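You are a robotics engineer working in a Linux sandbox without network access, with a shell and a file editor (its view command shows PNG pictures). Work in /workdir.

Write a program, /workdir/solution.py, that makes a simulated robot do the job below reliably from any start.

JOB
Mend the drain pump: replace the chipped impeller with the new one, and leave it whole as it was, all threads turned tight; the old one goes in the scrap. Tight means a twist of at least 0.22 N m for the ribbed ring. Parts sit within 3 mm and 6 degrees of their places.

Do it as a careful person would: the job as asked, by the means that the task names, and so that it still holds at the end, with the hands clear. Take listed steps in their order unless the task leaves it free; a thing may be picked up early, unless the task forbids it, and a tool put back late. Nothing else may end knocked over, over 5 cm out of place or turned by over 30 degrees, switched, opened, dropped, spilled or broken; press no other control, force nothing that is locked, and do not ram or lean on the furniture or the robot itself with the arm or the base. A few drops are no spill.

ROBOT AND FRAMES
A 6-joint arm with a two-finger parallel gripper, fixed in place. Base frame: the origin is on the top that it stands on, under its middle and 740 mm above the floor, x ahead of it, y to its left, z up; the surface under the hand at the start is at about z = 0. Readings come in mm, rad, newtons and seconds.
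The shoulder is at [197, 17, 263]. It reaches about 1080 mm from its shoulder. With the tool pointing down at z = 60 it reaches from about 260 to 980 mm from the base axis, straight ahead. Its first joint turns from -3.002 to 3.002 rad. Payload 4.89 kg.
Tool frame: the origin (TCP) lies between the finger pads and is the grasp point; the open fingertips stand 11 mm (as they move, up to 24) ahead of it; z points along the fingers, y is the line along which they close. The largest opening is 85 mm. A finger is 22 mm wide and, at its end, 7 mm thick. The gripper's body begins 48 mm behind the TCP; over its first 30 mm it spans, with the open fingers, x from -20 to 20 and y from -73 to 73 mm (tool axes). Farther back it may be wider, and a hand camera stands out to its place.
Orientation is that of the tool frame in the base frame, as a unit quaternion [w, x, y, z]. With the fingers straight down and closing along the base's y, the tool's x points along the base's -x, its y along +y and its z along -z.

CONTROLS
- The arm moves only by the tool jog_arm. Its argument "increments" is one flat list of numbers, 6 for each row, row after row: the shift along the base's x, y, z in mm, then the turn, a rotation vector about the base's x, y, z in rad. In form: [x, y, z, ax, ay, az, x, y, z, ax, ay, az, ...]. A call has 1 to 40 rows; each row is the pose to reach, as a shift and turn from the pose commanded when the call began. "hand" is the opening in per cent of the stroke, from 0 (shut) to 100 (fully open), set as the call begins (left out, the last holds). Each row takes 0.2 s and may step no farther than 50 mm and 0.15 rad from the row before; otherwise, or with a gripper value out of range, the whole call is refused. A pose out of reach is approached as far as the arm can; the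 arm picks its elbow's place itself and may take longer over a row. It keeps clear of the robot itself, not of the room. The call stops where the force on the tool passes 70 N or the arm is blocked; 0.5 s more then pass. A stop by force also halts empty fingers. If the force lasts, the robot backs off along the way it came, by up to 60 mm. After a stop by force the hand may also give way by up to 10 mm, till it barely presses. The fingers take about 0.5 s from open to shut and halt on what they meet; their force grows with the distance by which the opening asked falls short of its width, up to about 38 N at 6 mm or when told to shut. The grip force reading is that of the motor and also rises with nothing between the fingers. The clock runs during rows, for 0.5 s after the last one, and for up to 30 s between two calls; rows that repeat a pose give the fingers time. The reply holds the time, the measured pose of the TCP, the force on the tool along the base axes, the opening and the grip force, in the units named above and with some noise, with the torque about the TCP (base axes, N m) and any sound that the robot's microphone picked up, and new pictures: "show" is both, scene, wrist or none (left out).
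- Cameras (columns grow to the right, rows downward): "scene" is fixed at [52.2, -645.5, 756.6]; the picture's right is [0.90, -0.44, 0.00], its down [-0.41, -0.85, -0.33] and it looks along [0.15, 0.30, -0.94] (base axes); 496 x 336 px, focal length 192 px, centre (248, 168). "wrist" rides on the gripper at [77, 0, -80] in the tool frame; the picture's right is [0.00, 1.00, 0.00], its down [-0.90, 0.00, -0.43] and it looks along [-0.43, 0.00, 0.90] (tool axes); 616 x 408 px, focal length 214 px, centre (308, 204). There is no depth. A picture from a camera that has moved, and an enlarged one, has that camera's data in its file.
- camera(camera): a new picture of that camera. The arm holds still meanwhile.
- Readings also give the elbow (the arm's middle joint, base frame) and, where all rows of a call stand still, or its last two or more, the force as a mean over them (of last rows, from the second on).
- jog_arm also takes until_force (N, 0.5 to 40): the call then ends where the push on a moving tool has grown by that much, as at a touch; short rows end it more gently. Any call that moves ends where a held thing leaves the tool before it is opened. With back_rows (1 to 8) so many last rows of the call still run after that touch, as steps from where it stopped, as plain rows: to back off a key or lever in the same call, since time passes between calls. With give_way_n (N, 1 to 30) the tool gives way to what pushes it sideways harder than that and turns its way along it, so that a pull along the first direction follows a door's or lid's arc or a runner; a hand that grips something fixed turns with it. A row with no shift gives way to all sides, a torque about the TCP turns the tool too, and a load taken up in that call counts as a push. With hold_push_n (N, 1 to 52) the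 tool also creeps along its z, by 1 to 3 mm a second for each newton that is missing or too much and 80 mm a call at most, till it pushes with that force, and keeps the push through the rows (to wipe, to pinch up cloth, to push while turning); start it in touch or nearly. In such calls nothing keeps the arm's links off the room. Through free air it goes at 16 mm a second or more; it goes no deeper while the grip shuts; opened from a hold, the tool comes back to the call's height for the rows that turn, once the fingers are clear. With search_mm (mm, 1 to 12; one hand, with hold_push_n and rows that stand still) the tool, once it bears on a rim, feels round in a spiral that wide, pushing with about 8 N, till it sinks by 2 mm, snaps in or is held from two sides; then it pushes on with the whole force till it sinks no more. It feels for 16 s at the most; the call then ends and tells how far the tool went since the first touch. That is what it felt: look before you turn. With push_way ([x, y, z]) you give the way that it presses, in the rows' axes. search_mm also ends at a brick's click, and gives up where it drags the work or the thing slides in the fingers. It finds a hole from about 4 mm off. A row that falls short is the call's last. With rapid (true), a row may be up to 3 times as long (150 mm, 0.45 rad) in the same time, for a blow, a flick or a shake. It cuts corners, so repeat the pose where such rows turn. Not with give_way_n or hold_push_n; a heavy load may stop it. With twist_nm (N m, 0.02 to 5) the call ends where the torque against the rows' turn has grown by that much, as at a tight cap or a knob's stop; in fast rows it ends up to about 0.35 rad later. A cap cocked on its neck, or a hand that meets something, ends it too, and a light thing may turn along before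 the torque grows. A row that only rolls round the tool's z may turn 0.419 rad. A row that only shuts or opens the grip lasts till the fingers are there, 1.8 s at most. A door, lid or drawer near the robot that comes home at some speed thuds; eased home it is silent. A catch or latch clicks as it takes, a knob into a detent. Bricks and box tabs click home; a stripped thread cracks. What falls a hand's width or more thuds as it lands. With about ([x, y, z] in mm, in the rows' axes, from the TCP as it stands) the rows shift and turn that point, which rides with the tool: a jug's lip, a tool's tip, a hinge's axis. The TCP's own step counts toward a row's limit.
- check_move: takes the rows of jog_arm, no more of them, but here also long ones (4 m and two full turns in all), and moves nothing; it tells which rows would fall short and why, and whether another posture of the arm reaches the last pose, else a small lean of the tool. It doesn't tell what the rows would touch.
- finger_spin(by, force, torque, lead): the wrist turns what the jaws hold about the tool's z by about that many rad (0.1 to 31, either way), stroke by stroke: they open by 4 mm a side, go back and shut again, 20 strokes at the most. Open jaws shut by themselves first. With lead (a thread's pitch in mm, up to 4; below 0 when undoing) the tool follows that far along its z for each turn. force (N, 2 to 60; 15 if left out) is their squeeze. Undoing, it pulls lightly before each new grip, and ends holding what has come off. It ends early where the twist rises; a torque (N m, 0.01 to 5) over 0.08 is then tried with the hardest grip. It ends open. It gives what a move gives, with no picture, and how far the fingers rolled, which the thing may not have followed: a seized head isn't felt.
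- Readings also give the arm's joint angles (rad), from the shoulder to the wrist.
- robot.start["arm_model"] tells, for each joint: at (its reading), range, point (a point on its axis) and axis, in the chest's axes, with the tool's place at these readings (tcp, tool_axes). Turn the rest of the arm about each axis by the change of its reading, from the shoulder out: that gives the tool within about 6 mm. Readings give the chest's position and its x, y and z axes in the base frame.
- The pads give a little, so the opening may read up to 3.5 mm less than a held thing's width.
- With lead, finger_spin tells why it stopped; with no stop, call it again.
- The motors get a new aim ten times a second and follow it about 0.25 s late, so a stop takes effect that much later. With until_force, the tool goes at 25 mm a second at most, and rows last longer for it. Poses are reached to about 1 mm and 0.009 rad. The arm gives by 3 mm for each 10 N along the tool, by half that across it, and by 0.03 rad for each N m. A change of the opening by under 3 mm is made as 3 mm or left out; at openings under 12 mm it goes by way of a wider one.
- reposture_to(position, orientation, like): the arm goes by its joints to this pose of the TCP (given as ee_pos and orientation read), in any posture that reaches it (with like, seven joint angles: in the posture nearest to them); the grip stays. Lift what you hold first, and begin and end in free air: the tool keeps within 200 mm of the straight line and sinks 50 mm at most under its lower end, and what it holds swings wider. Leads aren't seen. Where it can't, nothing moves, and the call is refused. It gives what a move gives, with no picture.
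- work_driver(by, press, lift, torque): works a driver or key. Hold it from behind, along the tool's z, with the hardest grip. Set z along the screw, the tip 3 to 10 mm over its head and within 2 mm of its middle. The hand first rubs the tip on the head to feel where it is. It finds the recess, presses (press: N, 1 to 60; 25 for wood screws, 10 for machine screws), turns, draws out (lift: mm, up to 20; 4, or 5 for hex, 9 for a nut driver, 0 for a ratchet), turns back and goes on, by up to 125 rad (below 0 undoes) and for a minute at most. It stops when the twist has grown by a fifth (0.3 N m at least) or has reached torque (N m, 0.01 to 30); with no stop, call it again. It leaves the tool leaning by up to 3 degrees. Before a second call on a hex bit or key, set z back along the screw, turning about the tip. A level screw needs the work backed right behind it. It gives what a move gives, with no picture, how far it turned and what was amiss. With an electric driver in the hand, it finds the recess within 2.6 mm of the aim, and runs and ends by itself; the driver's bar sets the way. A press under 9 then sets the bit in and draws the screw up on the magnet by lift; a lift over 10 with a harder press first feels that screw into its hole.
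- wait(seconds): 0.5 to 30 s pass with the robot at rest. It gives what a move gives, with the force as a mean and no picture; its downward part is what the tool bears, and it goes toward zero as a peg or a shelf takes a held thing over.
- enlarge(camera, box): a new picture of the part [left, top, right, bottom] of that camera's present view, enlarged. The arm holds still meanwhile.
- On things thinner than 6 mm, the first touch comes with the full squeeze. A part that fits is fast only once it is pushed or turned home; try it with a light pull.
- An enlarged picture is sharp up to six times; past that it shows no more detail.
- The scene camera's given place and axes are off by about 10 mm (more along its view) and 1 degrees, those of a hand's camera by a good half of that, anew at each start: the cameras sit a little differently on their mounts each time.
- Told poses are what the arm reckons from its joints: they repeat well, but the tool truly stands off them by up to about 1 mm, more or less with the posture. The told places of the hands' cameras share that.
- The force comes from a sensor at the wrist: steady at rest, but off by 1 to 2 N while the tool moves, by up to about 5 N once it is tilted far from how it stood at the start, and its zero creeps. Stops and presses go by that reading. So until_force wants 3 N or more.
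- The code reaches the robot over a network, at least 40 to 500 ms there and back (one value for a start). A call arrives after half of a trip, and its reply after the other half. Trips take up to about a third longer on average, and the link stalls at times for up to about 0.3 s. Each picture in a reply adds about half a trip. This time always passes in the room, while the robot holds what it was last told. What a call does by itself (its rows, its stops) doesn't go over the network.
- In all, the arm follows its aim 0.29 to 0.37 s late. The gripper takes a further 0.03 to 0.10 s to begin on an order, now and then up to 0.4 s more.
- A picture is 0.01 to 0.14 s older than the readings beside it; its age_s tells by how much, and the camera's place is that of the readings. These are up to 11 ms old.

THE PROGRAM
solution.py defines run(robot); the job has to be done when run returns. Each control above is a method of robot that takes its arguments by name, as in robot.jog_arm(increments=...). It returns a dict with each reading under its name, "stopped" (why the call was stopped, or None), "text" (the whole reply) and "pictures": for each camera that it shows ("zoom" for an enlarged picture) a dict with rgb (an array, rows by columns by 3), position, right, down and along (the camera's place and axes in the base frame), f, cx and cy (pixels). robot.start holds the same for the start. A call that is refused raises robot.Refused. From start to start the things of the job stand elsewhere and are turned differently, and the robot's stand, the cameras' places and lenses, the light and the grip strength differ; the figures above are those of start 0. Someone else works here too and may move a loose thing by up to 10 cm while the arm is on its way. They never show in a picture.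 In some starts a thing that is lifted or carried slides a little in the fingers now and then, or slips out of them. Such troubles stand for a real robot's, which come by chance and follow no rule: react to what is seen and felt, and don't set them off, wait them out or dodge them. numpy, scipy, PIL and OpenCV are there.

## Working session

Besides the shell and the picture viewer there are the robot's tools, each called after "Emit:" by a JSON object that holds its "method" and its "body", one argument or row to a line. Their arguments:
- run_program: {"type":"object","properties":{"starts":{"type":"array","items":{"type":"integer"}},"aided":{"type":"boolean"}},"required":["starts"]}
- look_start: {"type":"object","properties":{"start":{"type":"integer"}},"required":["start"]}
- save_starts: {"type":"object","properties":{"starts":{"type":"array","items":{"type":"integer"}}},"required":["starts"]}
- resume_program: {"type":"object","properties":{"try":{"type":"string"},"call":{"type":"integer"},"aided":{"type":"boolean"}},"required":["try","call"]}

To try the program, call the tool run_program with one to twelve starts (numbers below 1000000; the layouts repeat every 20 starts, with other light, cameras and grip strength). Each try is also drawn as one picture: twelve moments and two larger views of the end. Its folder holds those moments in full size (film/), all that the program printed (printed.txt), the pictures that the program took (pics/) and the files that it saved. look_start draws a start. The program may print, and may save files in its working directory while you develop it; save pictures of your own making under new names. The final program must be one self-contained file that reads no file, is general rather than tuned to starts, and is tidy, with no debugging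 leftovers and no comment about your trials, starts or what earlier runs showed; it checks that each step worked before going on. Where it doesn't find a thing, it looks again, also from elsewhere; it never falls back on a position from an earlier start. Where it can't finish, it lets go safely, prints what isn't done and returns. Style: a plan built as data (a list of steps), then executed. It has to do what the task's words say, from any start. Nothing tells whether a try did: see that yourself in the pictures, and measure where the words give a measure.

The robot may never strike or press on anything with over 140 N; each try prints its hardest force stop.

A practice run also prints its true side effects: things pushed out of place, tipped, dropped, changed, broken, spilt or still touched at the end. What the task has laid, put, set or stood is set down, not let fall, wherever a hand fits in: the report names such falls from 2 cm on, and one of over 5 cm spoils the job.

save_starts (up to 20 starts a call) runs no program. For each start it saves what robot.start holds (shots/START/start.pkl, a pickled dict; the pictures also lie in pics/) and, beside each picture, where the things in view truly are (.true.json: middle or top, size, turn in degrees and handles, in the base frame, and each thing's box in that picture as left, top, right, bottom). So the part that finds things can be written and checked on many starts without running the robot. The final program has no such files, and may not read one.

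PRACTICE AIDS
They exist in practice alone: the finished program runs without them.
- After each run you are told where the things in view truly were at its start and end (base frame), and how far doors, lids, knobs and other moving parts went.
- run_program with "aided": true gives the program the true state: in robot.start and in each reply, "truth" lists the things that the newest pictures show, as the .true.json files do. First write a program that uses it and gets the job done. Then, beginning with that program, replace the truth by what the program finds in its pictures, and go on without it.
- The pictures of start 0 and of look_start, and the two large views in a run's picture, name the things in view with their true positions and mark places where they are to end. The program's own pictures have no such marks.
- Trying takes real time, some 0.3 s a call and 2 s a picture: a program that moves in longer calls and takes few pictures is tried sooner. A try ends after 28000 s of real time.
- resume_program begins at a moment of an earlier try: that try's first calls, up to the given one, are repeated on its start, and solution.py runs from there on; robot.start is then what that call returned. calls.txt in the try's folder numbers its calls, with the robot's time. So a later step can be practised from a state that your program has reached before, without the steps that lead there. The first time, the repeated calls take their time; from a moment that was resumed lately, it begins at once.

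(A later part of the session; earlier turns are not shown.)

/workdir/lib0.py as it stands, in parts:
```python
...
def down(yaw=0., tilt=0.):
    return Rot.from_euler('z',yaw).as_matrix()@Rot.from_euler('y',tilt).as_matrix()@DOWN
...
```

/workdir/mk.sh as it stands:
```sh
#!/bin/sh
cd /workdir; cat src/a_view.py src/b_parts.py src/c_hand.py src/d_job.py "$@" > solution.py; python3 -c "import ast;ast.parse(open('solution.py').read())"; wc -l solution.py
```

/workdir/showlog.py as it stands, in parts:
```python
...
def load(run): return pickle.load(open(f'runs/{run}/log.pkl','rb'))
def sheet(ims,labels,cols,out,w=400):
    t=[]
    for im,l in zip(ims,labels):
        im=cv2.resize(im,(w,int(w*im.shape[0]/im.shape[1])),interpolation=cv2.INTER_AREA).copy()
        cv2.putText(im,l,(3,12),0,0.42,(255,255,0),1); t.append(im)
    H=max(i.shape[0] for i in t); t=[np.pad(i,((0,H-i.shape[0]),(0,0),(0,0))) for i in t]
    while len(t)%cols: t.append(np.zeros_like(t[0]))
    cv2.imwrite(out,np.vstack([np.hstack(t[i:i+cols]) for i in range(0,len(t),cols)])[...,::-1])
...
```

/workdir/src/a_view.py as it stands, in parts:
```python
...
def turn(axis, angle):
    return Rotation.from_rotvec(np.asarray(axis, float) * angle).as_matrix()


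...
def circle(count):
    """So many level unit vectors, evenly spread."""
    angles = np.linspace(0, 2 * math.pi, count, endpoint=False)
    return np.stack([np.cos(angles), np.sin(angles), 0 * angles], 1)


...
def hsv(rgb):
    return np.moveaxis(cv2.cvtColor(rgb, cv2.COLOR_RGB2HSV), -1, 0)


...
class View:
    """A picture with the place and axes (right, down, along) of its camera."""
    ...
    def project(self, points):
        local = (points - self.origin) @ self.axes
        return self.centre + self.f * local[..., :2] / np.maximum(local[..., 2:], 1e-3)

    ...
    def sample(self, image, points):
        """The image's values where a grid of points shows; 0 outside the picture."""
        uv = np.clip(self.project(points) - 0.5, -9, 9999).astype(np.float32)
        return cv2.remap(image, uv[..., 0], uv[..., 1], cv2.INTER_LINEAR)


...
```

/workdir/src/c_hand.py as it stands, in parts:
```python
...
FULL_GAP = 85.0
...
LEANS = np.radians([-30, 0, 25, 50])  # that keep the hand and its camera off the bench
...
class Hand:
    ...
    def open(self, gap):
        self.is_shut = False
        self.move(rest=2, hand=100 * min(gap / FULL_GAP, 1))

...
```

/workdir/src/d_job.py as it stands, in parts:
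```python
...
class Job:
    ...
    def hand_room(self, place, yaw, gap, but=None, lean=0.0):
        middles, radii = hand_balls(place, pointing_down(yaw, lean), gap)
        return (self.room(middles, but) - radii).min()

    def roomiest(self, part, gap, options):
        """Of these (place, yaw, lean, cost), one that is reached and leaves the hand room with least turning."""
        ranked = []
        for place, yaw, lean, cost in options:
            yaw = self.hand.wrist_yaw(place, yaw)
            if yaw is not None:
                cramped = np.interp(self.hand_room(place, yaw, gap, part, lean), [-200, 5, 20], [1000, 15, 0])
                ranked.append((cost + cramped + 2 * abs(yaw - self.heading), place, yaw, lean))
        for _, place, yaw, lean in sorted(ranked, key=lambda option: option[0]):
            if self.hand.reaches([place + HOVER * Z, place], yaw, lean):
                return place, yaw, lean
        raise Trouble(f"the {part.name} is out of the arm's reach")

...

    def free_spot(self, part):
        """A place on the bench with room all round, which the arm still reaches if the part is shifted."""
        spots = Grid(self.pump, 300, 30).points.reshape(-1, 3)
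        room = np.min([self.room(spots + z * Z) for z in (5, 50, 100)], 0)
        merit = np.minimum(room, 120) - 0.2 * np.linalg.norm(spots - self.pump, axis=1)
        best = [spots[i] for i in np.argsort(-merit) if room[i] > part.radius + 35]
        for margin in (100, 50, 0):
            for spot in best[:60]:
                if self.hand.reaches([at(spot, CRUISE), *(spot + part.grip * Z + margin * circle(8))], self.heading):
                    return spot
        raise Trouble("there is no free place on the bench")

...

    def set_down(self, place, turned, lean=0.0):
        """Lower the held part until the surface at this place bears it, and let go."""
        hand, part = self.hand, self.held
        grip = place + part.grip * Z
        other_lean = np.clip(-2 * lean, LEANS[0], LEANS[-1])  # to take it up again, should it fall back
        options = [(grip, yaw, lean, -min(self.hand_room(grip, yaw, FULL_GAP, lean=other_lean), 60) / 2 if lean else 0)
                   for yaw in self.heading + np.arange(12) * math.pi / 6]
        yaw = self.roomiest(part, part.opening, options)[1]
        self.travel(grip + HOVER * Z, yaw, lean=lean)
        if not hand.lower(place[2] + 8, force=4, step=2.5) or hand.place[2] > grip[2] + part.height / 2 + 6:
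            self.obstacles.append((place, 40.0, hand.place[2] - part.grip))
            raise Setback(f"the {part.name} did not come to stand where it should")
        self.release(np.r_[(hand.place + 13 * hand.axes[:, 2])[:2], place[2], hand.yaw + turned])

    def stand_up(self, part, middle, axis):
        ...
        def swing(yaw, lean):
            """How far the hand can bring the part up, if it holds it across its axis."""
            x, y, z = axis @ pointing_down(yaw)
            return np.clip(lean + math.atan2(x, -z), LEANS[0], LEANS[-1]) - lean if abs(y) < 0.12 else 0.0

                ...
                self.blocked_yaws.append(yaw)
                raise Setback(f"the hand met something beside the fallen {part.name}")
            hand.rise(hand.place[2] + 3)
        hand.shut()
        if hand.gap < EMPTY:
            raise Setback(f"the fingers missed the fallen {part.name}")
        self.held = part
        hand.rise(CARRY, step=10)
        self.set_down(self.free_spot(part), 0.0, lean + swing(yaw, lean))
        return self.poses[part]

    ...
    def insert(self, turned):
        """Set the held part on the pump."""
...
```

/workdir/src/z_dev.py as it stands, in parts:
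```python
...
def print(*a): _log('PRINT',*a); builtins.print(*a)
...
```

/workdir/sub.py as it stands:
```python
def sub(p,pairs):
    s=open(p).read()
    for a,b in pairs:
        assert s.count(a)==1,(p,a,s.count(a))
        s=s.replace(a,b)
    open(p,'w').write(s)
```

View /workdir/runs/029_start123/film.png

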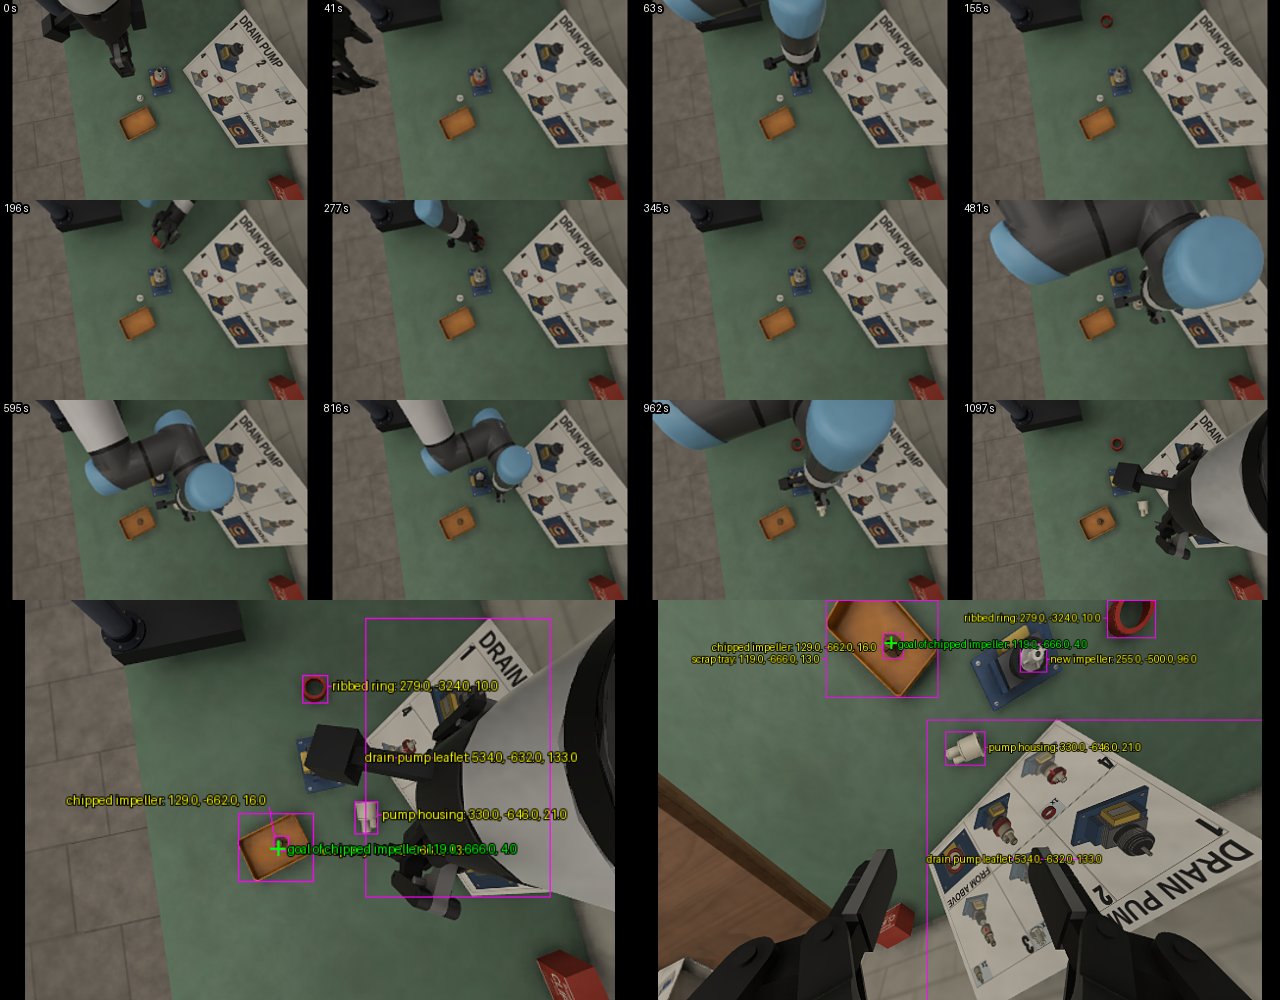

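```bash
cd /workdir; cat > /tmp/e.py <<'E'
import sys; sys.path.insert(0,'/workdir')
from sub import sub
sub('src/d_job.py',[
('''    def free_spot(self, part):
''','''    def free_spot(self, part, wanted=120):
'''),
('np.minimum(room, 120) - 0.2','np.minimum(room, wanted) - 0.2'),
('''    def set_down(self, place, turned, lean=0.0):
''','''    def set_down(self, place, turned, lean=0.0, cost=lambda yaw: 0):
'''),
('''        other_lean = np.clip(-2 * lean, LEANS[0], LEANS[-1])  # to take it up again, should it fall back
        options = [(grip, yaw, lean, -min(self.hand_room(grip, yaw, FULL_GAP, lean=other_lean), 60) / 2 if lean else 0)
                   for yaw in self.heading + np.arange(12) * math.pi / 6]
''','''        options = [(grip, yaw, lean, cost(yaw)) for yaw in self.heading + np.arange(12) * math.pi / 6]
'''),
('''        self.set_down(self.free_spot(part), 0.0, lean + swing(yaw, lean))
''','''        spot = self.free_spot(part, wanted=200)

        def awkwardness(new_yaw):
            """The want of room for a full swing, should the part still lie after it is set down."""
            lying = math.atan2(axis[1], axis[0]) + new_yaw - yaw
            return -min(max(self.hand_room(spot + part.radius * Z, lying + aside, gap, lean=first)
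                            for aside, first in [(math.pi, LEANS[0]), (0, LEANS[-1])]), 60) / 2

        self.set_down(spot, 0.0, lean + swing(yaw, lean), awkwardness)
'''),
('[-200, 5, 20], [1000, 15, 0]','[-200, 5, 20], [2000, 15, 0]'),
])
E
python3 /tmp/e.py && ./mk.sh src/y_drop.py src/z_dev.py; for s in 117 124; do echo == $s; grep -v "match\|roomiest\|let_go" runs/029_start$s/dev.txt | sed -n '/===== scrap/,/===== fit/p' | sed 's/  */ /g; s/| tcp.*//' | cut -c1-150; done
```

```text
1306 solution.py
== 117
 259 ===== scrap (chipped impeller)
 267 locate (chipped impeller) -> [255.42, -499.64, 81.9, -0.01]
 278 grasp (chipped impeller) -> None 
 282 take (chipped impeller) -> 0.00 
 286 find_tray ([306.83, -839.09, 0.0],140.00) -> [306.5, -843.59, 0.0]
 292 set_down ([306.5, -843.59, 4.0],0.00) RAISES Setback('DROP chipped impeller at [306.0, -843.0, 140.0]')
 292 PRINT Setback: DROP chipped impeller at [306.0, -843.0, 140.0]
 297 find_tray ([306.5, -843.59, 0.0]) -> [306.57, -843.79, 0.0]
 297 tray sat 0.65 inside 12488 [0, 9, 31, 138, 470]
 297 is_scrapped () -> False
 310 outline 0 chipped impeller overlap 0.88 [210.93, -788.05, 10.96] tilt 110 towards -143
 310 examine (chipped impeller,[215.81, -787.14, 0.0]) -> ([210.93, -788.05, 10.96],[-0.75, -0.57, -0.33])
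 331 free_spot (chipped impeller) -> [134.84, -379.83, 0.0]
 359 set_down ([134.84, -379.83, 0.0],0.00,0.87) -> None 
 359 stand_up (chipped impeller,[210.93, -788.05, 10.96],[-0.75, -0.57, -0.33]) -> [139.21, -371.36, 0.0, -2.1] 
 359 search (chipped impeller,[306.6, -843.2, 189.9]) -> [139.21, -371.36, 0.0, -2.1]
 367 locate (chipped impeller) -> [135.13, -377.47, 0.0, -2.8]
 382 grasp (chipped impeller) -> None 
 383 take (chipped impeller) -> -3.14 
 391 find_tray ([306.57, -843.79, 0.0],140.00) RAISES Setback('DROP chipped impeller at [276.0, -640.0, 160.0]')
 391 PRINT Setback: DROP chipped impeller at [276.0, -640.0, 160.0]
 396 find_tray ([306.57, -843.79, 0.0]) -> [306.85, -843.68, 0.0]
 396 tray sat 0.63 inside 12337 [1, 13, 48, 135, 478]
 396 is_scrapped () -> False
 406 search (chipped impeller,[275.6, -639.6, 210.3]) -> [205.09, -833.1, 0.0, -0.42]
 407 locate (chipped impeller) -> [205.55, -832.59, 0.0, -0.27]
 418 grasp (chipped impeller) -> None 
 419 take (chipped impeller) -> -0.00 
 424 find_tray ([306.85, -843.68, 0.0],140.00) -> [306.64, -843.29, 0.0]
 438 set_down ([306.64, -843.29, 4.0],-0.00) -> None 
 441 find_tray ([306.64, -843.29, 0.0]) -> [306.39, -843.65, 0.0]
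 441 tray sat 0.64 inside 12477 [309, 534, 683, 708, 732]
 441 is_scrapped () -> True
 441 ===== fit (new impeller)
== 124
 250 ===== scrap (chipped impeller)
 259 locate (chipped impeller) -> [304.66, -450.31, 84.39, -0.0]
 267 grasp (chipped impeller) -> None 
 272 take (chipped impeller) -> 0.00 
 276 find_tray ([353.77, -719.51, 0.0],140.00) -> [354.68, -724.56, 0.0]
 281 set_down ([354.68, -724.56, 4.0],0.00) RAISES Setback('DROP chipped impeller at [355.0, -724.0, 140.0]')
 281 PRINT Setback: DROP chipped impeller at [355.0, -724.0, 140.0]
 287 find_tray ([354.68, -724.56, 0.0]) -> [355.06, -724.37, 0.0]
 287 tray sat 0.65 inside 12415 [0, 26, 92, 161, 308]
 287 is_scrapped () -> False
 302 outline 0 chipped impeller overlap 0.86 [526.47, -701.15, 9.54] tilt 109 towards 177
 302 examine (chipped impeller,[526.42, -700.47, 0.0]) -> ([526.47, -701.15, 9.54],[-0.94, 0.04, -0.33])
 325 free_spot (chipped impeller) -> [154.88, -450.21, 0.0]
 351 set_down ([154.88, -450.21, 0.0],0.00,0.87) -> None 
 351 stand_up (chipped impeller,[526.47, -701.15, 9.54],[-0.94, 0.04, -0.33]) -> [154.32, -441.18, 0.0, -1.57] 
 351 search (chipped impeller,[355.1, -724.3, 189.5]) -> [154.32, -441.18, 0.0, -1.57]
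 360 locate (chipped impeller) -> [151.72, -456.29, 0.0, -0.82]
 376 grasp (chipped impeller) -> None 
 377 take (chipped impeller) -> -1.57 
 385 find_tray ([355.06, -724.37, 0.0],140.00) RAISES Setback('DROP chipped impeller at [316.0, -612.0, 160.0]')
 385 PRINT Setback: DROP chipped impeller at [316.0, -612.0, 160.0]
 391 find_tray ([355.06, -724.37, 0.0]) -> [355.21, -724.1, 0.0]
 391 tray sat 0.65 inside 12377 [0, 30, 102, 176, 301]
 391 is_scrapped () -> False
 405 outline 1 chipped impeller overlap 0.00 [363.85, -573.5, 114.49] tilt 33 towards 105
 405 examine (chipped impeller,[304.88, -450.21, 0.0]) -> None
 426 outline 2 chipped impeller overlap 0.88 [161.6, -437.04, 10.66] tilt 110 towards -60
 426 examine (chipped impeller,[157.83, -436.3, 0.0]) -> ([161.6, -437.04, 10.66],[0.47, -0.81, -0.35])
 450 free_spot (chipped impeller) -> [154.88, -450.21, 0.0]
 473 set_down ([154.88, -450.21, 0.0],0.00,-0.52) -> None 
 473 stand_up (chipped impeller,[161.6, -437.04, 10.66],[0.47, -0.81, -0.35]) -> [153.98, -458.05, 0.0, -1.57] 
 473 search (chipped impeller,[315.5, -612.3, 209.8]) -> [153.98, -458.05, 0.0, -1.57]
 481 locate (chipped impeller) -> [152.66, -450.04, 0.0, -0.82]
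 495 grasp (chipped impeller) -> None 
 497 take (chipped impeller) -> -1.57 
 502 find_tray ([355.21, -724.1, 0.0],140.00) -> [354.72, -724.58, 0.0]
 516 set_down ([354.72, -724.58, 4.0],-1.57) -> None 
 520 find_tray ([354.72, -724.58, 0.0]) -> [355.19, -724.52, 0.0]
 520 tray sat 0.64 inside 12422 [209, 274, 661, 682, 699]
 520 is_scrapped () -> True
 520 ===== fit (new impeller)
```

Emit:
{"method": "run_program", "body": {
  "starts": [123,127,128,129,130,131,132,133]
}}

```text
start 123: the program ran to its end; ended at 295 s after 179 calls; force stops 0; side effects: none; picture: runs/030_start123/film.png
truly, at the start (base frame, mm): new impeller middle [149.0, -558.0, 12.0], turned 122.0 degrees; pump housing middle [255.0, -500.0, 111.0], turned -90.0 degrees; ribbed ring middle [255.0, -500.0, 76.0], turned -90.0 degrees; scrap top [119.0, -666.0, 4.0], turned -165.0 degrees; scrap tray middle [119.0, -666.0, 13.0], turned -165.0 degrees; drain pump leaflet middle [534.0, -632.0, 133.0], turned -69.0 degrees
truly, at the end (base frame, mm): new impeller middle [149.0, -558.0, 12.0], turned 122.0 degrees; pump housing middle [501.0, -194.0, 21.0], turned 57.0 degrees; ribbed ring middle [273.0, -364.0, 10.0], turned -136.0 degrees; chipped impeller middle [255.0, -500.0, 96.0], turned -90.0 degrees; scrap top [119.0, -666.0, 4.0], turned -165.0 degrees
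Setback: DROP ring at [281.0, -342.0, 190.0]
Setback: DROP housing at [315.0, -648.0, 161.0]
Setback: stopped in row 7: the arm was blocked (hand on something outside); the commanded pose is now the measured one
Setback: stopped in row 2: the arm was blocked (hand on something outside); the commanded pose is now the measured one
Setback: stopped in row 3: the arm was blocked (hand on something outside); the commanded pose is now the measured one
Setback: stopped in row 3: the arm was blocked; the commanded pose is now the measured one
Setback: stopped in row 3: the arm was blocked; the commanded pose is now the measured one
Could not lift the housing off and put it aside: 6 attempts failed
Not done: lift the housing off and put it aside; pull the chipped impeller off and put it in the scrap; push the new impeller on; put the housing back; put the ring back; turn the ring tight; take the hand away

start 127: the program ran to its end; ended at 1301 s after 969 calls; force stops 0; side effects: none; picture: runs/030_start127/film.png
truly, at the start (base frame, mm): new impeller middle [320.0, -348.0, 12.0], turned 179.0 degrees; pump housing middle [255.0, -450.0, 111.0], turned -90.0 degrees; ribbed ring middle [255.0, -450.0, 76.0], turned -90.0 degrees; scrap top [214.0, -785.0, 4.0], turned -90.0 degrees; drain pump leaflet middle [502.0, -441.0, 133.0], turned -95.0 degrees
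truly, at the end (base frame, mm): pump housing middle [255.0, -450.0, 111.0], turned -90.0 degrees; ribbed ring middle [255.0, -450.0, 76.0], turned 154.0 degrees; chipped impeller middle [214.0, -784.0, 16.0], turned -179.0 degrees; scrap top [214.0, -785.0, 4.0], turned -90.0 degrees; drain pump leaflet middle [502.0, -441.0, 133.0], turned -95.0 degrees
Setback: DROP ring at [135.0, -569.0, 191.0]
Setback: stopped in row 10: the held thing left the tool; the commanded pose is now the measured one
Setback: DROP housing at [285.0, -600.0, 101.0]
Setback: DROP chipped impeller at [291.0, -779.0, 160.0]
Setback: DROP chipped impeller at [14.0, -714.0, 180.0]
Setback: DROP ring at [229.0, -470.0, 188.0]
The pump is mended.

start 128: the program ran to its end; ended at 784 s after 810 calls; force stops 0; side effects: none; picture: runs/030_start128/film.png
truly, at the start (base frame, mm): new impeller middle [238.0, -632.0, 12.0], turned -29.0 degrees; pump housing middle [305.0, -500.0, 111.0], turned -90.0 degrees; ribbed ring middle [305.0, -500.0, 76.0], turned -90.0 degrees; scrap top [311.0, -762.0, 4.0], turned -98.0 degrees; drain pump leaflet middle [575.0, -602.0, 133.0], turned -110.0 degrees
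truly, at the end (base frame, mm): new impeller middle [305.0, -500.0, 96.0], turned -91.0 degrees; pump housing middle [305.0, -500.0, 111.0], turned -91.0 degrees; ribbed ring middle [365.0, -409.0, 10.0], turned -124.0 degrees; chipped impeller middle [312.0, -763.0, 16.0], turned -179.0 degrees; scrap top [311.0, -762.0, 4.0], turned -98.0 degrees; drain pump leaflet middle [575.0, -602.0, 133.0], turned -110.0 degrees; scrap tray middle [311.0, -762.0, 13.0], turned -98.0 degrees
Setback: DROP ring at [394.0, -351.0, 190.0]
Setback: DROP housing at [124.0, -530.0, 160.0]
Setback: DROP chipped impeller at [344.0, -761.0, 155.0]
Setback: DROP chipped impeller at [389.0, -762.0, 140.0]
Setback: the chipped impeller has been moved
Setback: DROP new impeller at [290.0, -527.0, 161.0]
Setback: DROP housing at [454.0, -236.0, 165.0]
Setback: the housing sits askew in the fingers
Could not put the housing back: there is no free place on the bench
Not done: put the housing back; put the ring back; turn the ring tight; take the hand away

start 129: the program ran to its end; ended at 600 s after 304 calls; force stops 0; side effects: dp worn was dropped, not set down; picture: runs/030_start129/film.png
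truly, at the start (base frame, mm): new impeller middle [278.0, -713.0, 12.0], turned -153.0 degrees; pump housing middle [255.0, -550.0, 111.0], turned -90.0 degrees; ribbed ring middle [255.0, -550.0, 76.0], turned -90.0 degrees; scrap top [263.0, -884.0, 4.0], turned -94.0 degrees; drain pump leaflet middle [538.0, -668.0, 133.0], turned -104.0 degrees
truly, at the end (base frame, mm): pump housing middle [255.0, -550.0, 111.0], turned -91.0 degrees; ribbed ring middle [255.0, -550.0, 76.0], turned 94.0 degrees; chipped impeller middle [263.0, -885.0, 16.0], turned -131.0 degrees; scrap top [263.0, -884.0, 4.0], turned -94.0 degrees; drain pump leaflet middle [538.0, -668.0, 133.0], turned -104.0 degrees
Setback: DROP ring at [255.0, -549.0, 183.0]
Setback: DROP chipped impeller at [263.0, -884.0, 101.0]
Setback: the new impeller has been moved
Setback: DROP new impeller at [281.0, -609.0, 200.0]
The pump is mended.

start 130: the program ran to its end; ended at 341 s after 208 calls; force stops 0; side effects: dp worn was dropped, not set down; picture: runs/030_start130/film.png
truly, at the start (base frame, mm): pump housing middle [305.0, -450.0, 111.0], turned -90.0 degrees; ribbed ring middle [305.0, -450.0, 76.0], turned -90.0 degrees; scrap top [236.0, -790.0, 4.0], turned -83.0 degrees; drain pump leaflet middle [564.0, -441.0, 133.0], turned -80.0 degrees
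truly, at the end (base frame, mm): new impeller middle [157.0, -589.0, 12.0], turned -3.0 degrees; pump housing middle [335.0, -300.0, 33.0], turned -90.0 degrees; ribbed ring middle [365.0, -631.0, 10.0], turned -148.0 degrees; chipped impeller middle [306.0, -785.0, 12.0], turned -98.0 degrees; scrap top [236.0, -790.0, 4.0], turned -83.0 degrees; drain pump leaflet middle [564.0, -441.0, 133.0], turned -80.0 degrees
Setback: DROP chipped impeller at [287.0, -787.0, 160.0]
Could not pull the chipped impeller off and put it in the scrap: the chipped impeller is not to be seen
Not done: pull the chipped impeller off and put it in the scrap; push the new impeller on; put the housing back; put the ring back; turn the ring tight; take the hand away

start 131: the program ran to its end; ended at 533 s after 367 calls; force stops 0; side effects: dp worn was dropped, not set down; picture: runs/030_start131/film.png
truly, at the start (base frame, mm): new impeller middle [426.0, -552.0, 12.0], turned 150.0 degrees; pump housing middle [305.0, -500.0, 111.0], turned -90.0 degrees; ribbed ring middle [305.0, -500.0, 76.0], turned -90.0 degrees; scrap top [362.0, -854.0, 4.0], turned -68.0 degrees
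truly, at the end (base frame, mm): new impeller middle [305.0, -500.0, 96.0], turned 179.0 degrees; pump housing middle [306.0, -320.0, 33.0], turned -90.0 degrees; ribbed ring middle [185.0, -617.0, 10.0], turned -146.0 degrees; chipped impeller middle [371.0, -871.0, 15.0], turned -39.0 degrees; scrap top [362.0, -854.0, 4.0], turned -68.0 degrees; drain pump leaflet middle [594.0, -531.0, 133.0], turned -85.0 degrees
Setback: DROP ring at [186.0, -620.0, 90.0]
Setback: DROP chipped impeller at [389.0, -847.0, 148.0]
Setback: DROP chipped impeller at [401.0, -858.0, 108.0]
Setback: the new impeller is not home
Setback: the new impeller is not home
Setback: the new impeller is not home
Setback: the new impeller is not home
Setback: the new impeller is not home
Setback: the new impeller is not home
Could not push the new impeller on: 6 attempts failed
Not done: push the new impeller on; put the housing back; put the ring back; turn the ring tight; take the hand away

start 132: the program ran to its end; ended at 481 s after 255 calls; force stops 0; side effects: dp worn was dropped, not set down; picture: runs/030_start132/film.png
truly, at the start (base frame, mm): new impeller middle [205.0, -536.0, 12.0], turned -145.0 degrees; pump housing middle [305.0, -550.0, 111.0], turned -90.0 degrees; ribbed ring middle [305.0, -550.0, 76.0], turned -90.0 degrees; scrap top [261.0, -769.0, 4.0], turned -26.0 degrees
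truly, at the end (base frame, mm): pump housing middle [305.0, -550.0, 111.0], turned -90.0 degrees; ribbed ring middle [305.0, -550.0, 76.0], turned -153.0 degrees; chipped impeller middle [258.0, -774.0, 17.0], turned 61.0 degrees; scrap top [261.0, -769.0, 4.0], turned -26.0 degrees; scrap tray middle [261.0, -769.0, 13.0], turned -26.0 degrees; drain pump leaflet middle [660.0, -578.0, 133.0], turned -89.0 degrees
Setback: DROP chipped impeller at [260.0, -768.0, 102.0]
The pump is mended.

start 133: the program ran to its end; ended at 619 s after 330 calls; force stops 0; side effects: none; picture: runs/030_start133/film.png
truly, at the start (base frame, mm): new impeller middle [392.0, -487.0, 12.0], turned 10.0 degrees; pump housing middle [305.0, -500.0, 111.0], turned -90.0 degrees; ribbed ring middle [305.0, -500.0, 76.0], turned -90.0 degrees; scrap top [204.0, -740.0, 4.0], turned -130.0 degrees; scrap tray middle [204.0, -740.0, 13.0], turned -130.0 degrees
truly, at the end (base frame, mm): pump housing middle [305.0, -500.0, 111.0], turned -91.0 degrees; ribbed ring middle [305.0, -500.0, 76.0], turned 96.0 degrees; chipped impeller middle [204.0, -740.0, 16.0], turned -60.0 degrees; scrap top [204.0, -740.0, 4.0], turned -130.0 degrees; drain pump leaflet middle [643.0, -562.0, 133.0], turned -93.0 degrees; scrap tray middle [204.0, -740.0, 13.0], turned -130.0 degrees
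Setback: DROP ring at [305.0, -500.0, 168.0]
Setback: DROP housing at [306.0, -500.0, 159.0]
Setback: DROP new impeller at [349.0, -493.0, 161.0]
The pump is mended.
```

```bash
cd /workdir; sed -n '/===== fit (new/,$p' runs/030_start131/dev.txt | sed 's/  */ /g' | cut -c1-170 | head -32; grep -m3 "chipped impeller score" runs/030_start131/dev.txt; echo; sed -n '/DROP housing at \[315/,$p' runs/030_start123/dev.txt | sed 's/  */ /g' | cut -c1-170 | head -20; echo; sed -n '/DROP housing at \[454/,$p' runs/030_start128/dev.txt | sed 's/  */ /g' | cut -c1-170 | tail -22
```

```text
 266 ===== fit (new impeller)
 266 roomiest (new impeller,35,(([425.84, -551.64, 37.8],-0.52,0.00,0),([425.84, -551.64, 37.8],1.05,0.00,0),([425.84, -551.64, 37.8],2.62,0.00,0),([425.84, -551.64, 37.8
 273 match 14 new impeller score 0.71 colour 1.00 [425.64, -551.81, 0.0, -0.53] 
 273 locate (new impeller) -> [425.64, -551.81, 0.0, -0.53]
 273 roomiest (new impeller,35,(([425.64, -551.81, 37.8],-0.53,0.00,0),([425.64, -551.81, 37.8],1.04,0.00,0),([425.64, -551.81, 37.8],2.61,0.00,0),([425.64, -551.81, 37.8
 278 match 15 new impeller score 0.69 colour 0.95 [425.54, -552.07, 0.0, -0.52] 
 280 grasp (new impeller) -> None | tcp [425.7, -551.4, 38.1] yaw -0.53 gap 13.9 Fz 0.2 Tz 0.01
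 281 take (new impeller) -> 0.00 | tcp [425.8, -551.4, 67.7] yaw -0.53 gap 13.9 Fz -0.3 Tz -0.01
 285 match 16 new impeller score 0.44 colour 0.74 [305.89, -499.79, 122.44, -0.04] 
 285 pose_in_hand (new impeller,-0.01) -> [305.89, -499.79, 122.44, -0.04]
 289 feel_down ([305.0, -499.33, 151.06],134.06) (10) -> 1.14 | tcp [304.8, -499.4, 135.2] yaw 0.02 gap 13.9 Fz 5.4 Tz 0.02
 297 press_home (122.06) -> None | tcp [305.3, -500.3, 120.9] yaw 0.02 gap 13.9 Fz 22.8 Tz 0.01
 301 match 17 new impeller score 0.65 colour 1.00 [304.57, -500.31, 86.24, 0.01] 
 301 locate (new impeller) -> [304.57, -500.31, 86.24, 0.01]
 301 PRINT Setback: the new impeller is not home
 303 let_go () -> None
 304 match 18 new impeller score 0.66 colour 1.00 [304.33, -500.43, 86.8, 0.01] 
 304 locate (new impeller) -> [304.33, -500.43, 86.8, 0.01]
 311 grasp (new impeller) -> None | tcp [304.3, -500.3, 124.9] yaw 0.01 gap 13.9 Fz 0.6 Tz 0.02
 316 take (new impeller) -> -0.00 | tcp [304.7, -500.7, 155.7] yaw 0.01 gap 13.9 Fz -0.7 Tz 0.01
 316 match 19 new impeller score 0.42 colour 0.81 [305.32, -499.69, 121.18, -0.0] 
 316 pose_in_hand (new impeller,-0.01) -> [305.32, -499.69, 121.18, -0.0]
 324 stir ([304.78, -499.92, 152.72],0.90) -> None | tcp [304.8, -500.0, 137.7] yaw -0.01 gap 13.9 Fz 8.1 Tz 0.01
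 325 feel_down ([304.78, -499.92, 152.72],135.72) (10) -> 1.98 | tcp [304.6, -500.0, 137.7] yaw -0.01 gap 13.9 Fz 10.3 Tz 0.01
 334 press_home (123.72) -> None | tcp [305.1, -500.3, 120.7] yaw -0.01 gap 13.9 Fz 25.9 Tz 0.02
 338 match 20 new impeller score 0.62 colour 1.00 [304.8, -500.19, 86.51, -0.01] 
 338 locate (new impeller) -> [304.8, -500.19, 86.51, -0.01]
 338 PRINT Setback: the new impeller is not home
 340 let_go () -> None
 341 match 21 new impeller score 0.61 colour 1.00 [304.22, -500.24, 87.8, -0.01] 
 341 locate (new impeller) -> [304.22, -500.24, 87.8, -0.01]
 350 grasp (new impeller) -> None | tcp [304.0, -499.9, 125.9] yaw -0.01 gap 13.9 Fz 0.6 Tz 0.02
 206    match 9 chipped impeller score 0.60 colour 1.00 [304.4, -500.42, 85.61, -0.01] 
 236     match 10 chipped impeller score 0.57 colour 0.98 [511.96, -802.74, 0.0, -0.26] 
 242     match 11 chipped impeller score 0.58 colour 1.00 [511.51, -802.83, 0.0, -0.26] 

 186 set_down ([315.02, -648.81, 0.0],1.57) RAISES Setback('DROP housing at [315.0, -648.0, 161.0]')
 186 PRINT Setback: DROP housing at [315.0, -648.0, 161.0]
 187 let_go () -> None
 200 outline 0 housing overlap 0.21 [395.23, -499.36, 19.49] tilt 104 towards -71
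 200 examine (housing,[255.02, -498.81, 0.0]) -> None
 205 match 8 housing score 0.24 colour 0.89 [399.23, -643.17, 0.0, 3.1] NONE
 217 outline 1 housing overlap 0.87 [399.16, -654.44, 21.5] tilt 97 towards -76
 217 examine (housing,[396.12, -648.14, 0.0]) -> ([399.16, -654.44, 21.5],[0.25, -0.96, -0.13])
 222 roomiest (housing,85.00,..) -> ([397.66, -648.58, 33.31],-1.32,0.44)
 240 free_spot (housing) (200) -> [435.02, -198.81, 0.0]
 240 roomiest (housing,70,..) -> ([435.02, -198.81, 41.0],0.00,-0.52)
 258 set_down ([435.02, -198.81, 0.0],0.00,-0.52,<function Job.stand_up.<locals>.awkwardness at 0x7f2515104d60>) -> None | tcp [435.3, -199.4, 107.4] yaw -0.00 gap 69.9 F
 258 stand_up (housing,[399.16, -654.44, 21.5],[0.25, -0.96, -0.13]) -> [441.88, -199.21, 0.0, -0.0] | tcp [435.3, -199.4, 107.4] yaw -0.00 gap 69.9 Fz 1.5 Tz 0.07
 258 search (housing,[314.9, -648.6, 210.4]) -> [441.88, -199.21, 0.0, -0.0]
 258 roomiest (housing,70,..) -> ([441.88, -199.21, 41.0],0.52,0.00)
 260 match 9 housing score 0.21 colour 0.35 [448.97, -206.94, 0.0, -2.63] NONE
 265 match 10 housing score 0.24 colour 0.84 [498.25, -185.65, 0.0, 2.9] NONE
 276 outline 2 housing overlap 0.97 [500.48, -192.87, 22.06] tilt 102 towards 0
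 276 examine (housing,[495.99, -192.85, 0.0]) -> ([500.48, -192.87, 22.06],[0.98, 0.0, -0.21])
 280 roomiest (housing,85.00,..) -> ([498.54, -192.87, 31.73],0.00,0.87)

 656 roomiest (housing,70,..) -> ([94.27, -627.9, 41.0],0.00,0.00)
 662 match 41 housing score 0.22 colour 0.55 [94.46, -616.57, 0.0, 1.43] NONE
 668 match 42 housing score 0.74 colour 1.00 [97.38, -604.52, 0.0, -1.8] 
 668 roomiest (housing,70,..) -> ([97.38, -604.52, 41.0],-0.23,0.00)
 674 match 43 housing score 0.74 colour 0.96 [97.1, -604.46, 0.0, -1.8] 
 674 search (housing,[94.27, -627.9, 0.0, -1.57]) -> [97.38, -604.52, 0.0, -1.8]
 674 roomiest (housing,70,..) -> ([97.38, -604.52, 41.0],-0.23,0.00)
 677 match 44 housing score 0.74 colour 0.95 [97.13, -604.42, 0.0, -1.8] 
 677 locate (housing) -> [97.13, -604.42, 0.0, -1.8]
 677 roomiest (housing,70,..) -> ([97.13, -604.42, 41.0],-0.23,0.00)
 687 match 45 housing score 0.62 colour 0.54 [97.12, -604.72, 0.0, -1.8] 
 690 grasp (housing) -> None | tcp [97.1, -604.1, 41.1] yaw -0.23 gap 42.0 Fz -0.4 Tz -0.02
 692 take (housing) -> -1.57 | tcp [97.3, -604.0, 70.7] yaw -0.23 gap 42.0 Fz -0.9 Tz -0.03
 700 match 46 housing score 0.60 colour 0.08 [304.07, -500.76, 124.49, -4.7] NONE
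 700 pose_in_hand (housing,-4.72) RAISES Setback('the housing sits askew in the fingers')
 700 PRINT Setback: the housing sits askew in the fingers
 700 free_spot (housing) RAISES Trouble('there is no free place on the bench')
 700 let_go () RAISES Trouble('there is no free place on the bench')
 700 PRINT Could not put the housing back: there is no free place on the bench
 700 PRINT Not done: put the housing back; put the ring back; turn the ring tight; take the hand away
 700 free_spot (housing) RAISES Trouble('there is no free place on the bench')
 700 let_go () RAISES Trouble('there is no free place on the bench')
```

```bash
cd /workdir; tail -22 runs/030_start123/calls.txt | cut -c1-220; sed -n '/498.54, -192.87/,$p' runs/030_start123/dev.txt | sed 's/  */ /g' | cut -c1-170 | head -8; cat showlog.py; cat spc.py
```

```text
158 264.9 s jog_arm
159 265.0 s camera
160 265.2 s enlarge
161 268.4 s jog_arm
162 268.5 s enlarge
163 270.7 s jog_arm
164 270.8 s enlarge
165 273.2 s jog_arm
166 273.3 s enlarge
167 275.7 s jog_arm
168 275.8 s enlarge
169 280.4 s jog_arm
170 280.6 s check_move
171 282.7 s jog_arm
172 284.4 s jog_arm
173 287.6 s jog_arm
174 288.9 s jog_arm
175 289.9 s jog_arm
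176 291.0 s jog_arm
177 292.0 s jog_arm
178 293.0 s jog_arm
179 294.6 s jog_arm
 280 roomiest (housing,85.00,..) -> ([498.54, -192.87, 31.73],0.00,0.87)
 288 stand_up (housing,[500.48, -192.87, 22.06],[0.98, 0.0, -0.21]) RAISES Setback('stopped in row 7: the arm was blocked (hand on something outside); the commanded pose 
 288 search (housing,[441.88, -199.21, 0.0, -0.0]) RAISES Setback('stopped in row 7: the arm was blocked (hand on something outside); the commanded pose is now the measur
 288 locate (housing) RAISES Setback('stopped in row 7: the arm was blocked (hand on something outside); the commanded pose is now the measured one')
 288 PRINT Setback: stopped in row 7: the arm was blocked (hand on something outside); the commanded pose is now the measured one
 289 let_go () -> None
 290 search (housing,[441.88, -199.21, 0.0, -0.0]) RAISES Setback('stopped in row 2: the arm was blocked (hand on something outside); the commanded pose is now the measur
 290 locate (housing) RAISES Setback('stopped in row 2: the arm was blocked (hand on something outside); the commanded pose is now the measured one')
import pickle,sys,cv2,numpy as np
def load(run): return pickle.load(open(f'runs/{run}/log.pkl','rb'))
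def sheet(ims,labels,cols,out,w=400):
    t=[]
    for im,l in zip(ims,labels):
        im=cv2.resize(im,(w,int(w*im.shape[0]/im.shape[1])),interpolation=cv2.INTER_AREA).copy()
        cv2.putText(im,l,(3,12),0,0.42,(255,255,0),1); t.append(im)
    H=max(i.shape[0] for i in t); t=[np.pad(i,((0,H-i.shape[0]),(0,0),(0,0))) for i in t]
    while len(t)%cols: t.append(np.zeros_like(t[0]))
    cv2.imwrite(out,np.vstack([np.hstack(t[i:i+cols]) for i in range(0,len(t),cols)])[...,::-1])
if __name__=='__main__':
    L=[e for e in load(sys.argv[1]) if sys.argv[2] in e['name']]
    sheet([e['pic']['rgb'] for e in L],[e['label']+' '+e['name'] for e in L],4,'/tmp/s.png')
import sys,pickle,numpy as np,cv2
ims=[]
for d in sys.argv[1:]:
    L=pickle.load(open(d+'/log.pkl','rb')); c,D=L['space']; occ=D<0
    top=(occ*np.arange(1,31)).max(2)*10
    im=cv2.applyColorMap((top/300*255).astype(np.uint8),cv2.COLORMAP_JET); im[top==0]=255
    im=cv2.resize(im[::-1,::-1],None,fx=4,fy=4,interpolation=cv2.INTER_NEAREST); cv2.circle(im,(182,182),34,(0,0,0),1); cv2.putText(im,d[-8:],(5,355),0,0.5,(0,0,0),1); ims.append(im)
while len(ims)%4: ims.append(ims[0]*0)
cv2.imwrite('spc.png',np.vstack([np.hstack(ims[i:i+4]) for i in range(0,len(ims),4)]))
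```

View /workdir/runs/030_start123/film.png

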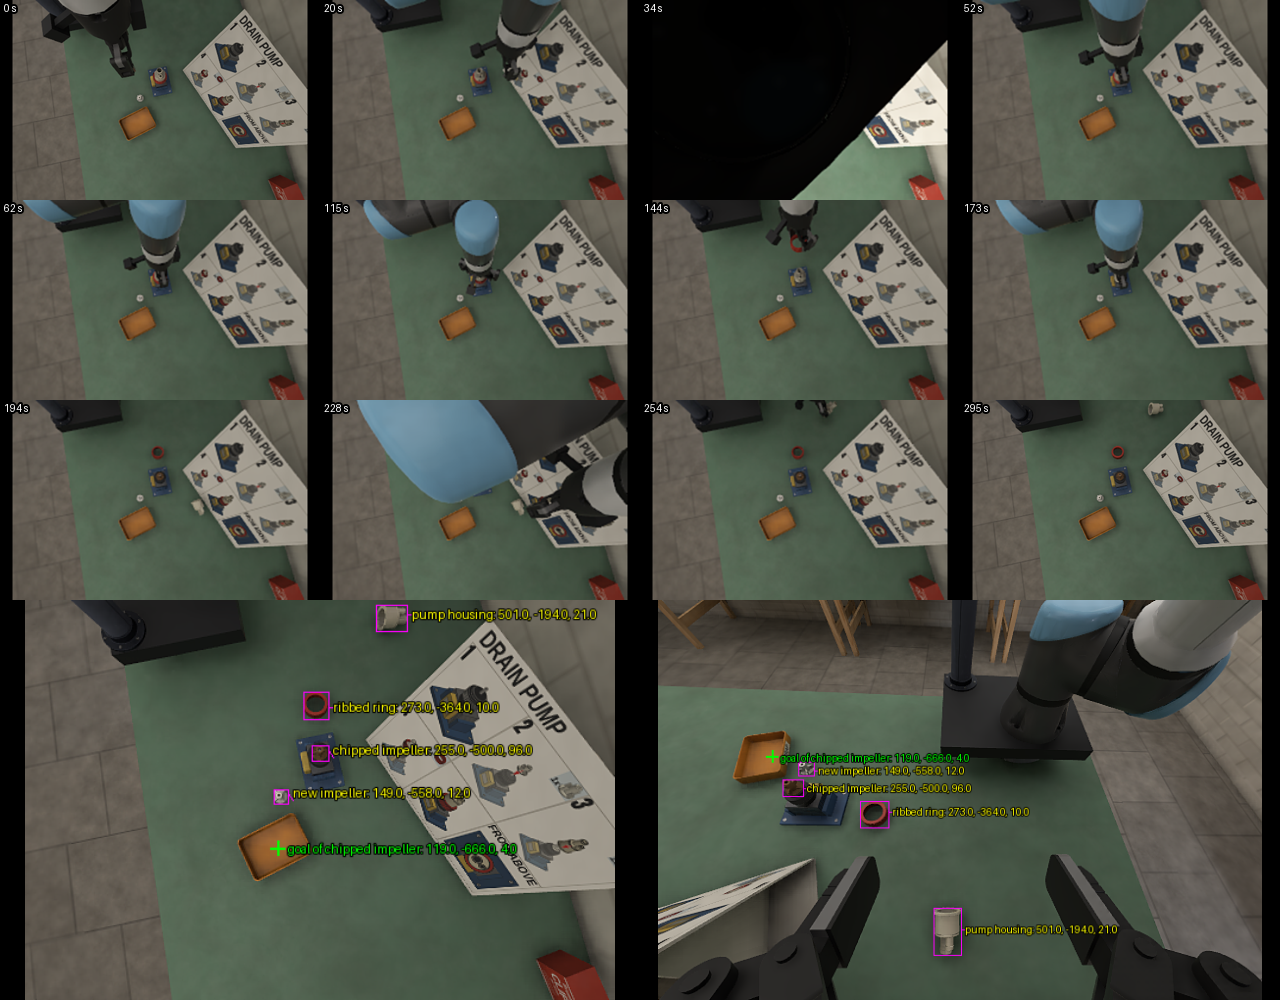

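```bash
cd /workdir; cat > fitshow.py <<'E'
import sys,pickle,numpy as np,cv2
src=open('src/a_view.py').read()+open('src/b_parts.py').read(); exec(src)
from showlog import sheet
ims=[];lab=[]
for a in sys.argv[1:]:
    d,ids=a.split(':'); L=pickle.load(open(d+'/log.pkl','rb'))['fits']
    for i in map(int,ids.split(',')):
        pic,me,tint,edges,guess,spread,(s,pose)=L[i]; v=View(pic,me,tint)
        im=np.clip(v.rgb*255,0,255).astype(np.uint8).copy(); pts=pose[:3]+edges[:,0]@turn(Z,pose[3]).T
        for p in v.project(pts): cv2.circle(im,(int(p[0]),int(p[1])),1,(255,0,255),-1)
        h,sa,va=hsv(v.sample(v.rgb,pts[None])); print(a,i,'hsv',np.percentile(h,[25,50,75]).round(),np.percentile(sa,[25,50,75]).round(2),np.percentile(va,[25,50,75]).round(2),'tint',tint.round(2))
        ims.append(im); lab.append('%s %d %.2f'%(d[-3:],i,s))
sheet(ims,lab,3,'/tmp/s.png')
E
python3 fitshow.py runs/030_start128:44,45,46; grep -h "match" runs/0[12]*/dev.txt runs/030*/dev.txt | grep -v NONE | awk '{for(i=1;i<=NF;i++) if($i=="colour") print $(i+1)}' | sort -n | head -20 | tr '\n' ' '; echo; grep -h "match" runs/0[123]*/dev.txt | grep NONE | awk '{for(i=1;i<=NF;i++) if($i=="score" && $(i+1)>0.33) print}' | sed 's/  */ /g' | head -30
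```

```text
runs/030_start128:44,45,46 44 hsv [60. 68. 79.] [0.17 0.19 0.21] [0.4  0.49 0.58] tint [0.72 0.8  0.77]
runs/030_start128:44,45,46 45 hsv [61. 70. 81.] [0.19 0.21 0.22] [0.3  0.36 0.45] tint [0.72 0.8  0.77]
runs/030_start128:44,45,46 46 hsv [56. 61. 71.] [0.2  0.24 0.27] [0.17 0.24 0.33] tint [0.72 0.8  0.77]
0.33 0.35 0.38 0.38 0.40 0.40 0.40 0.40 0.41 0.42 0.43 0.43 0.44 0.45 0.46 0.47 0.48 0.50 0.53 0.54 
 157 match mouth 0.64 4 ring score 0.49 colour 0.88 [185.73, -575.94, 0.0, 0.0] NONE
 204 match mouth 0.68 6 ring score 0.60 colour 1.00 [154.36, -613.85, 0.0, 0.0] NONE
 250 match mouth 0.67 8 ring score 0.59 colour 0.99 [162.03, -601.46, 0.0, 0.0] NONE
 296 match mouth 0.60 10 ring score 0.65 colour 0.96 [157.39, -613.7, 0.0, 0.0] NONE
 342 match mouth 0.65 12 ring score 0.59 colour 1.00 [168.21, -598.01, 0.0, 0.0] NONE
 389 match mouth 0.62 14 ring score 0.64 colour 0.97 [162.29, -602.73, 0.0, 0.0] NONE
 431 match mouth 0.66 15 ring score 0.44 colour 0.86 [172.23, -614.65, 0.0, -0.53] NONE
 164 match mouth 0.74 4 ring score 0.43 colour 0.83 [488.89, -366.2, 0.0, 0.0] NONE
 558 match mouth 0.68 32 ring score 0.53 colour 0.96 [524.54, -501.0, 0.0, 0.0] NONE
 587 match mouth 0.31 33 ring score 0.34 colour 0.50 [530.11, -494.89, 0.0, 0.0] NONE
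 590 match mouth 0.72 34 ring score 0.47 colour 0.84 [525.14, -501.97, 0.0, 0.0] NONE
 593 match mouth 0.75 35 ring score 0.43 colour 0.83 [524.77, -501.32, 0.0, 0.0] NONE
 596 match mouth 0.41 36 ring score 0.48 colour 0.70 [527.75, -504.49, 0.0, 0.0] NONE
 600 match mouth 0.75 37 ring score 0.46 colour 0.90 [524.73, -501.53, 0.0, 0.0] NONE
 603 match mouth 0.72 38 ring score 0.45 colour 0.87 [524.47, -501.45, 0.0, 0.0] NONE
 605 match mouth 0.73 39 ring score 0.44 colour 0.80 [524.39, -501.86, 0.0, 0.0] NONE
 610 match mouth 0.63 40 ring score 0.48 colour 0.85 [525.18, -501.51, 0.0, 0.0] NONE
 914 match 34 housing score 0.34 colour 0.52 [320.58, -514.64, 0.0, 0.45] NONE
1034 match 39 housing score 0.34 colour 0.53 [319.96, -514.65, 0.0, 0.44] NONE
 155 match mouth 0.62 4 ring score 0.46 colour 0.83 [253.05, -196.91, 0.0, 0.0] NONE
 249 match mouth 0.76 7 ring score 0.46 colour 0.88 [287.32, -316.23, 0.0, 0.53] NONE
 253 match mouth 0.71 8 ring score 0.62 colour 1.00 [287.56, -316.32, 0.0, 0.0] NONE
 343 match mouth 0.69 11 ring score 0.46 colour 0.87 [290.35, -314.69, 0.0, 0.52] NONE
 347 match mouth 0.72 12 ring score 0.64 colour 1.00 [290.75, -314.45, 0.0, 0.0] NONE
 176 match mouth 0.66 4 ring score 0.47 colour 0.80 [149.96, -402.79, 0.0, 0.0] NONE
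 196 match mouth 0.59 4 ring score 0.49 colour 0.88 [122.82, -526.3, 0.0, 0.0] NONE
 312 match mouth 0.64 8 ring score 0.43 colour 0.86 [98.67, -499.58, 0.0, 0.0] NONE
 436 match mouth 0.68 11 ring score 0.44 colour 0.87 [103.86, -571.06, 0.0, -2.09] NONE
 440 match mouth 0.66 12 ring score 0.63 colour 1.00 [104.52, -571.32, 0.0, 0.0] NONE
1119 match mouth 0.15 44 ring score 0.41 colour 0.00 [255.29, -449.56, 96.19, 0.0] NONE
```

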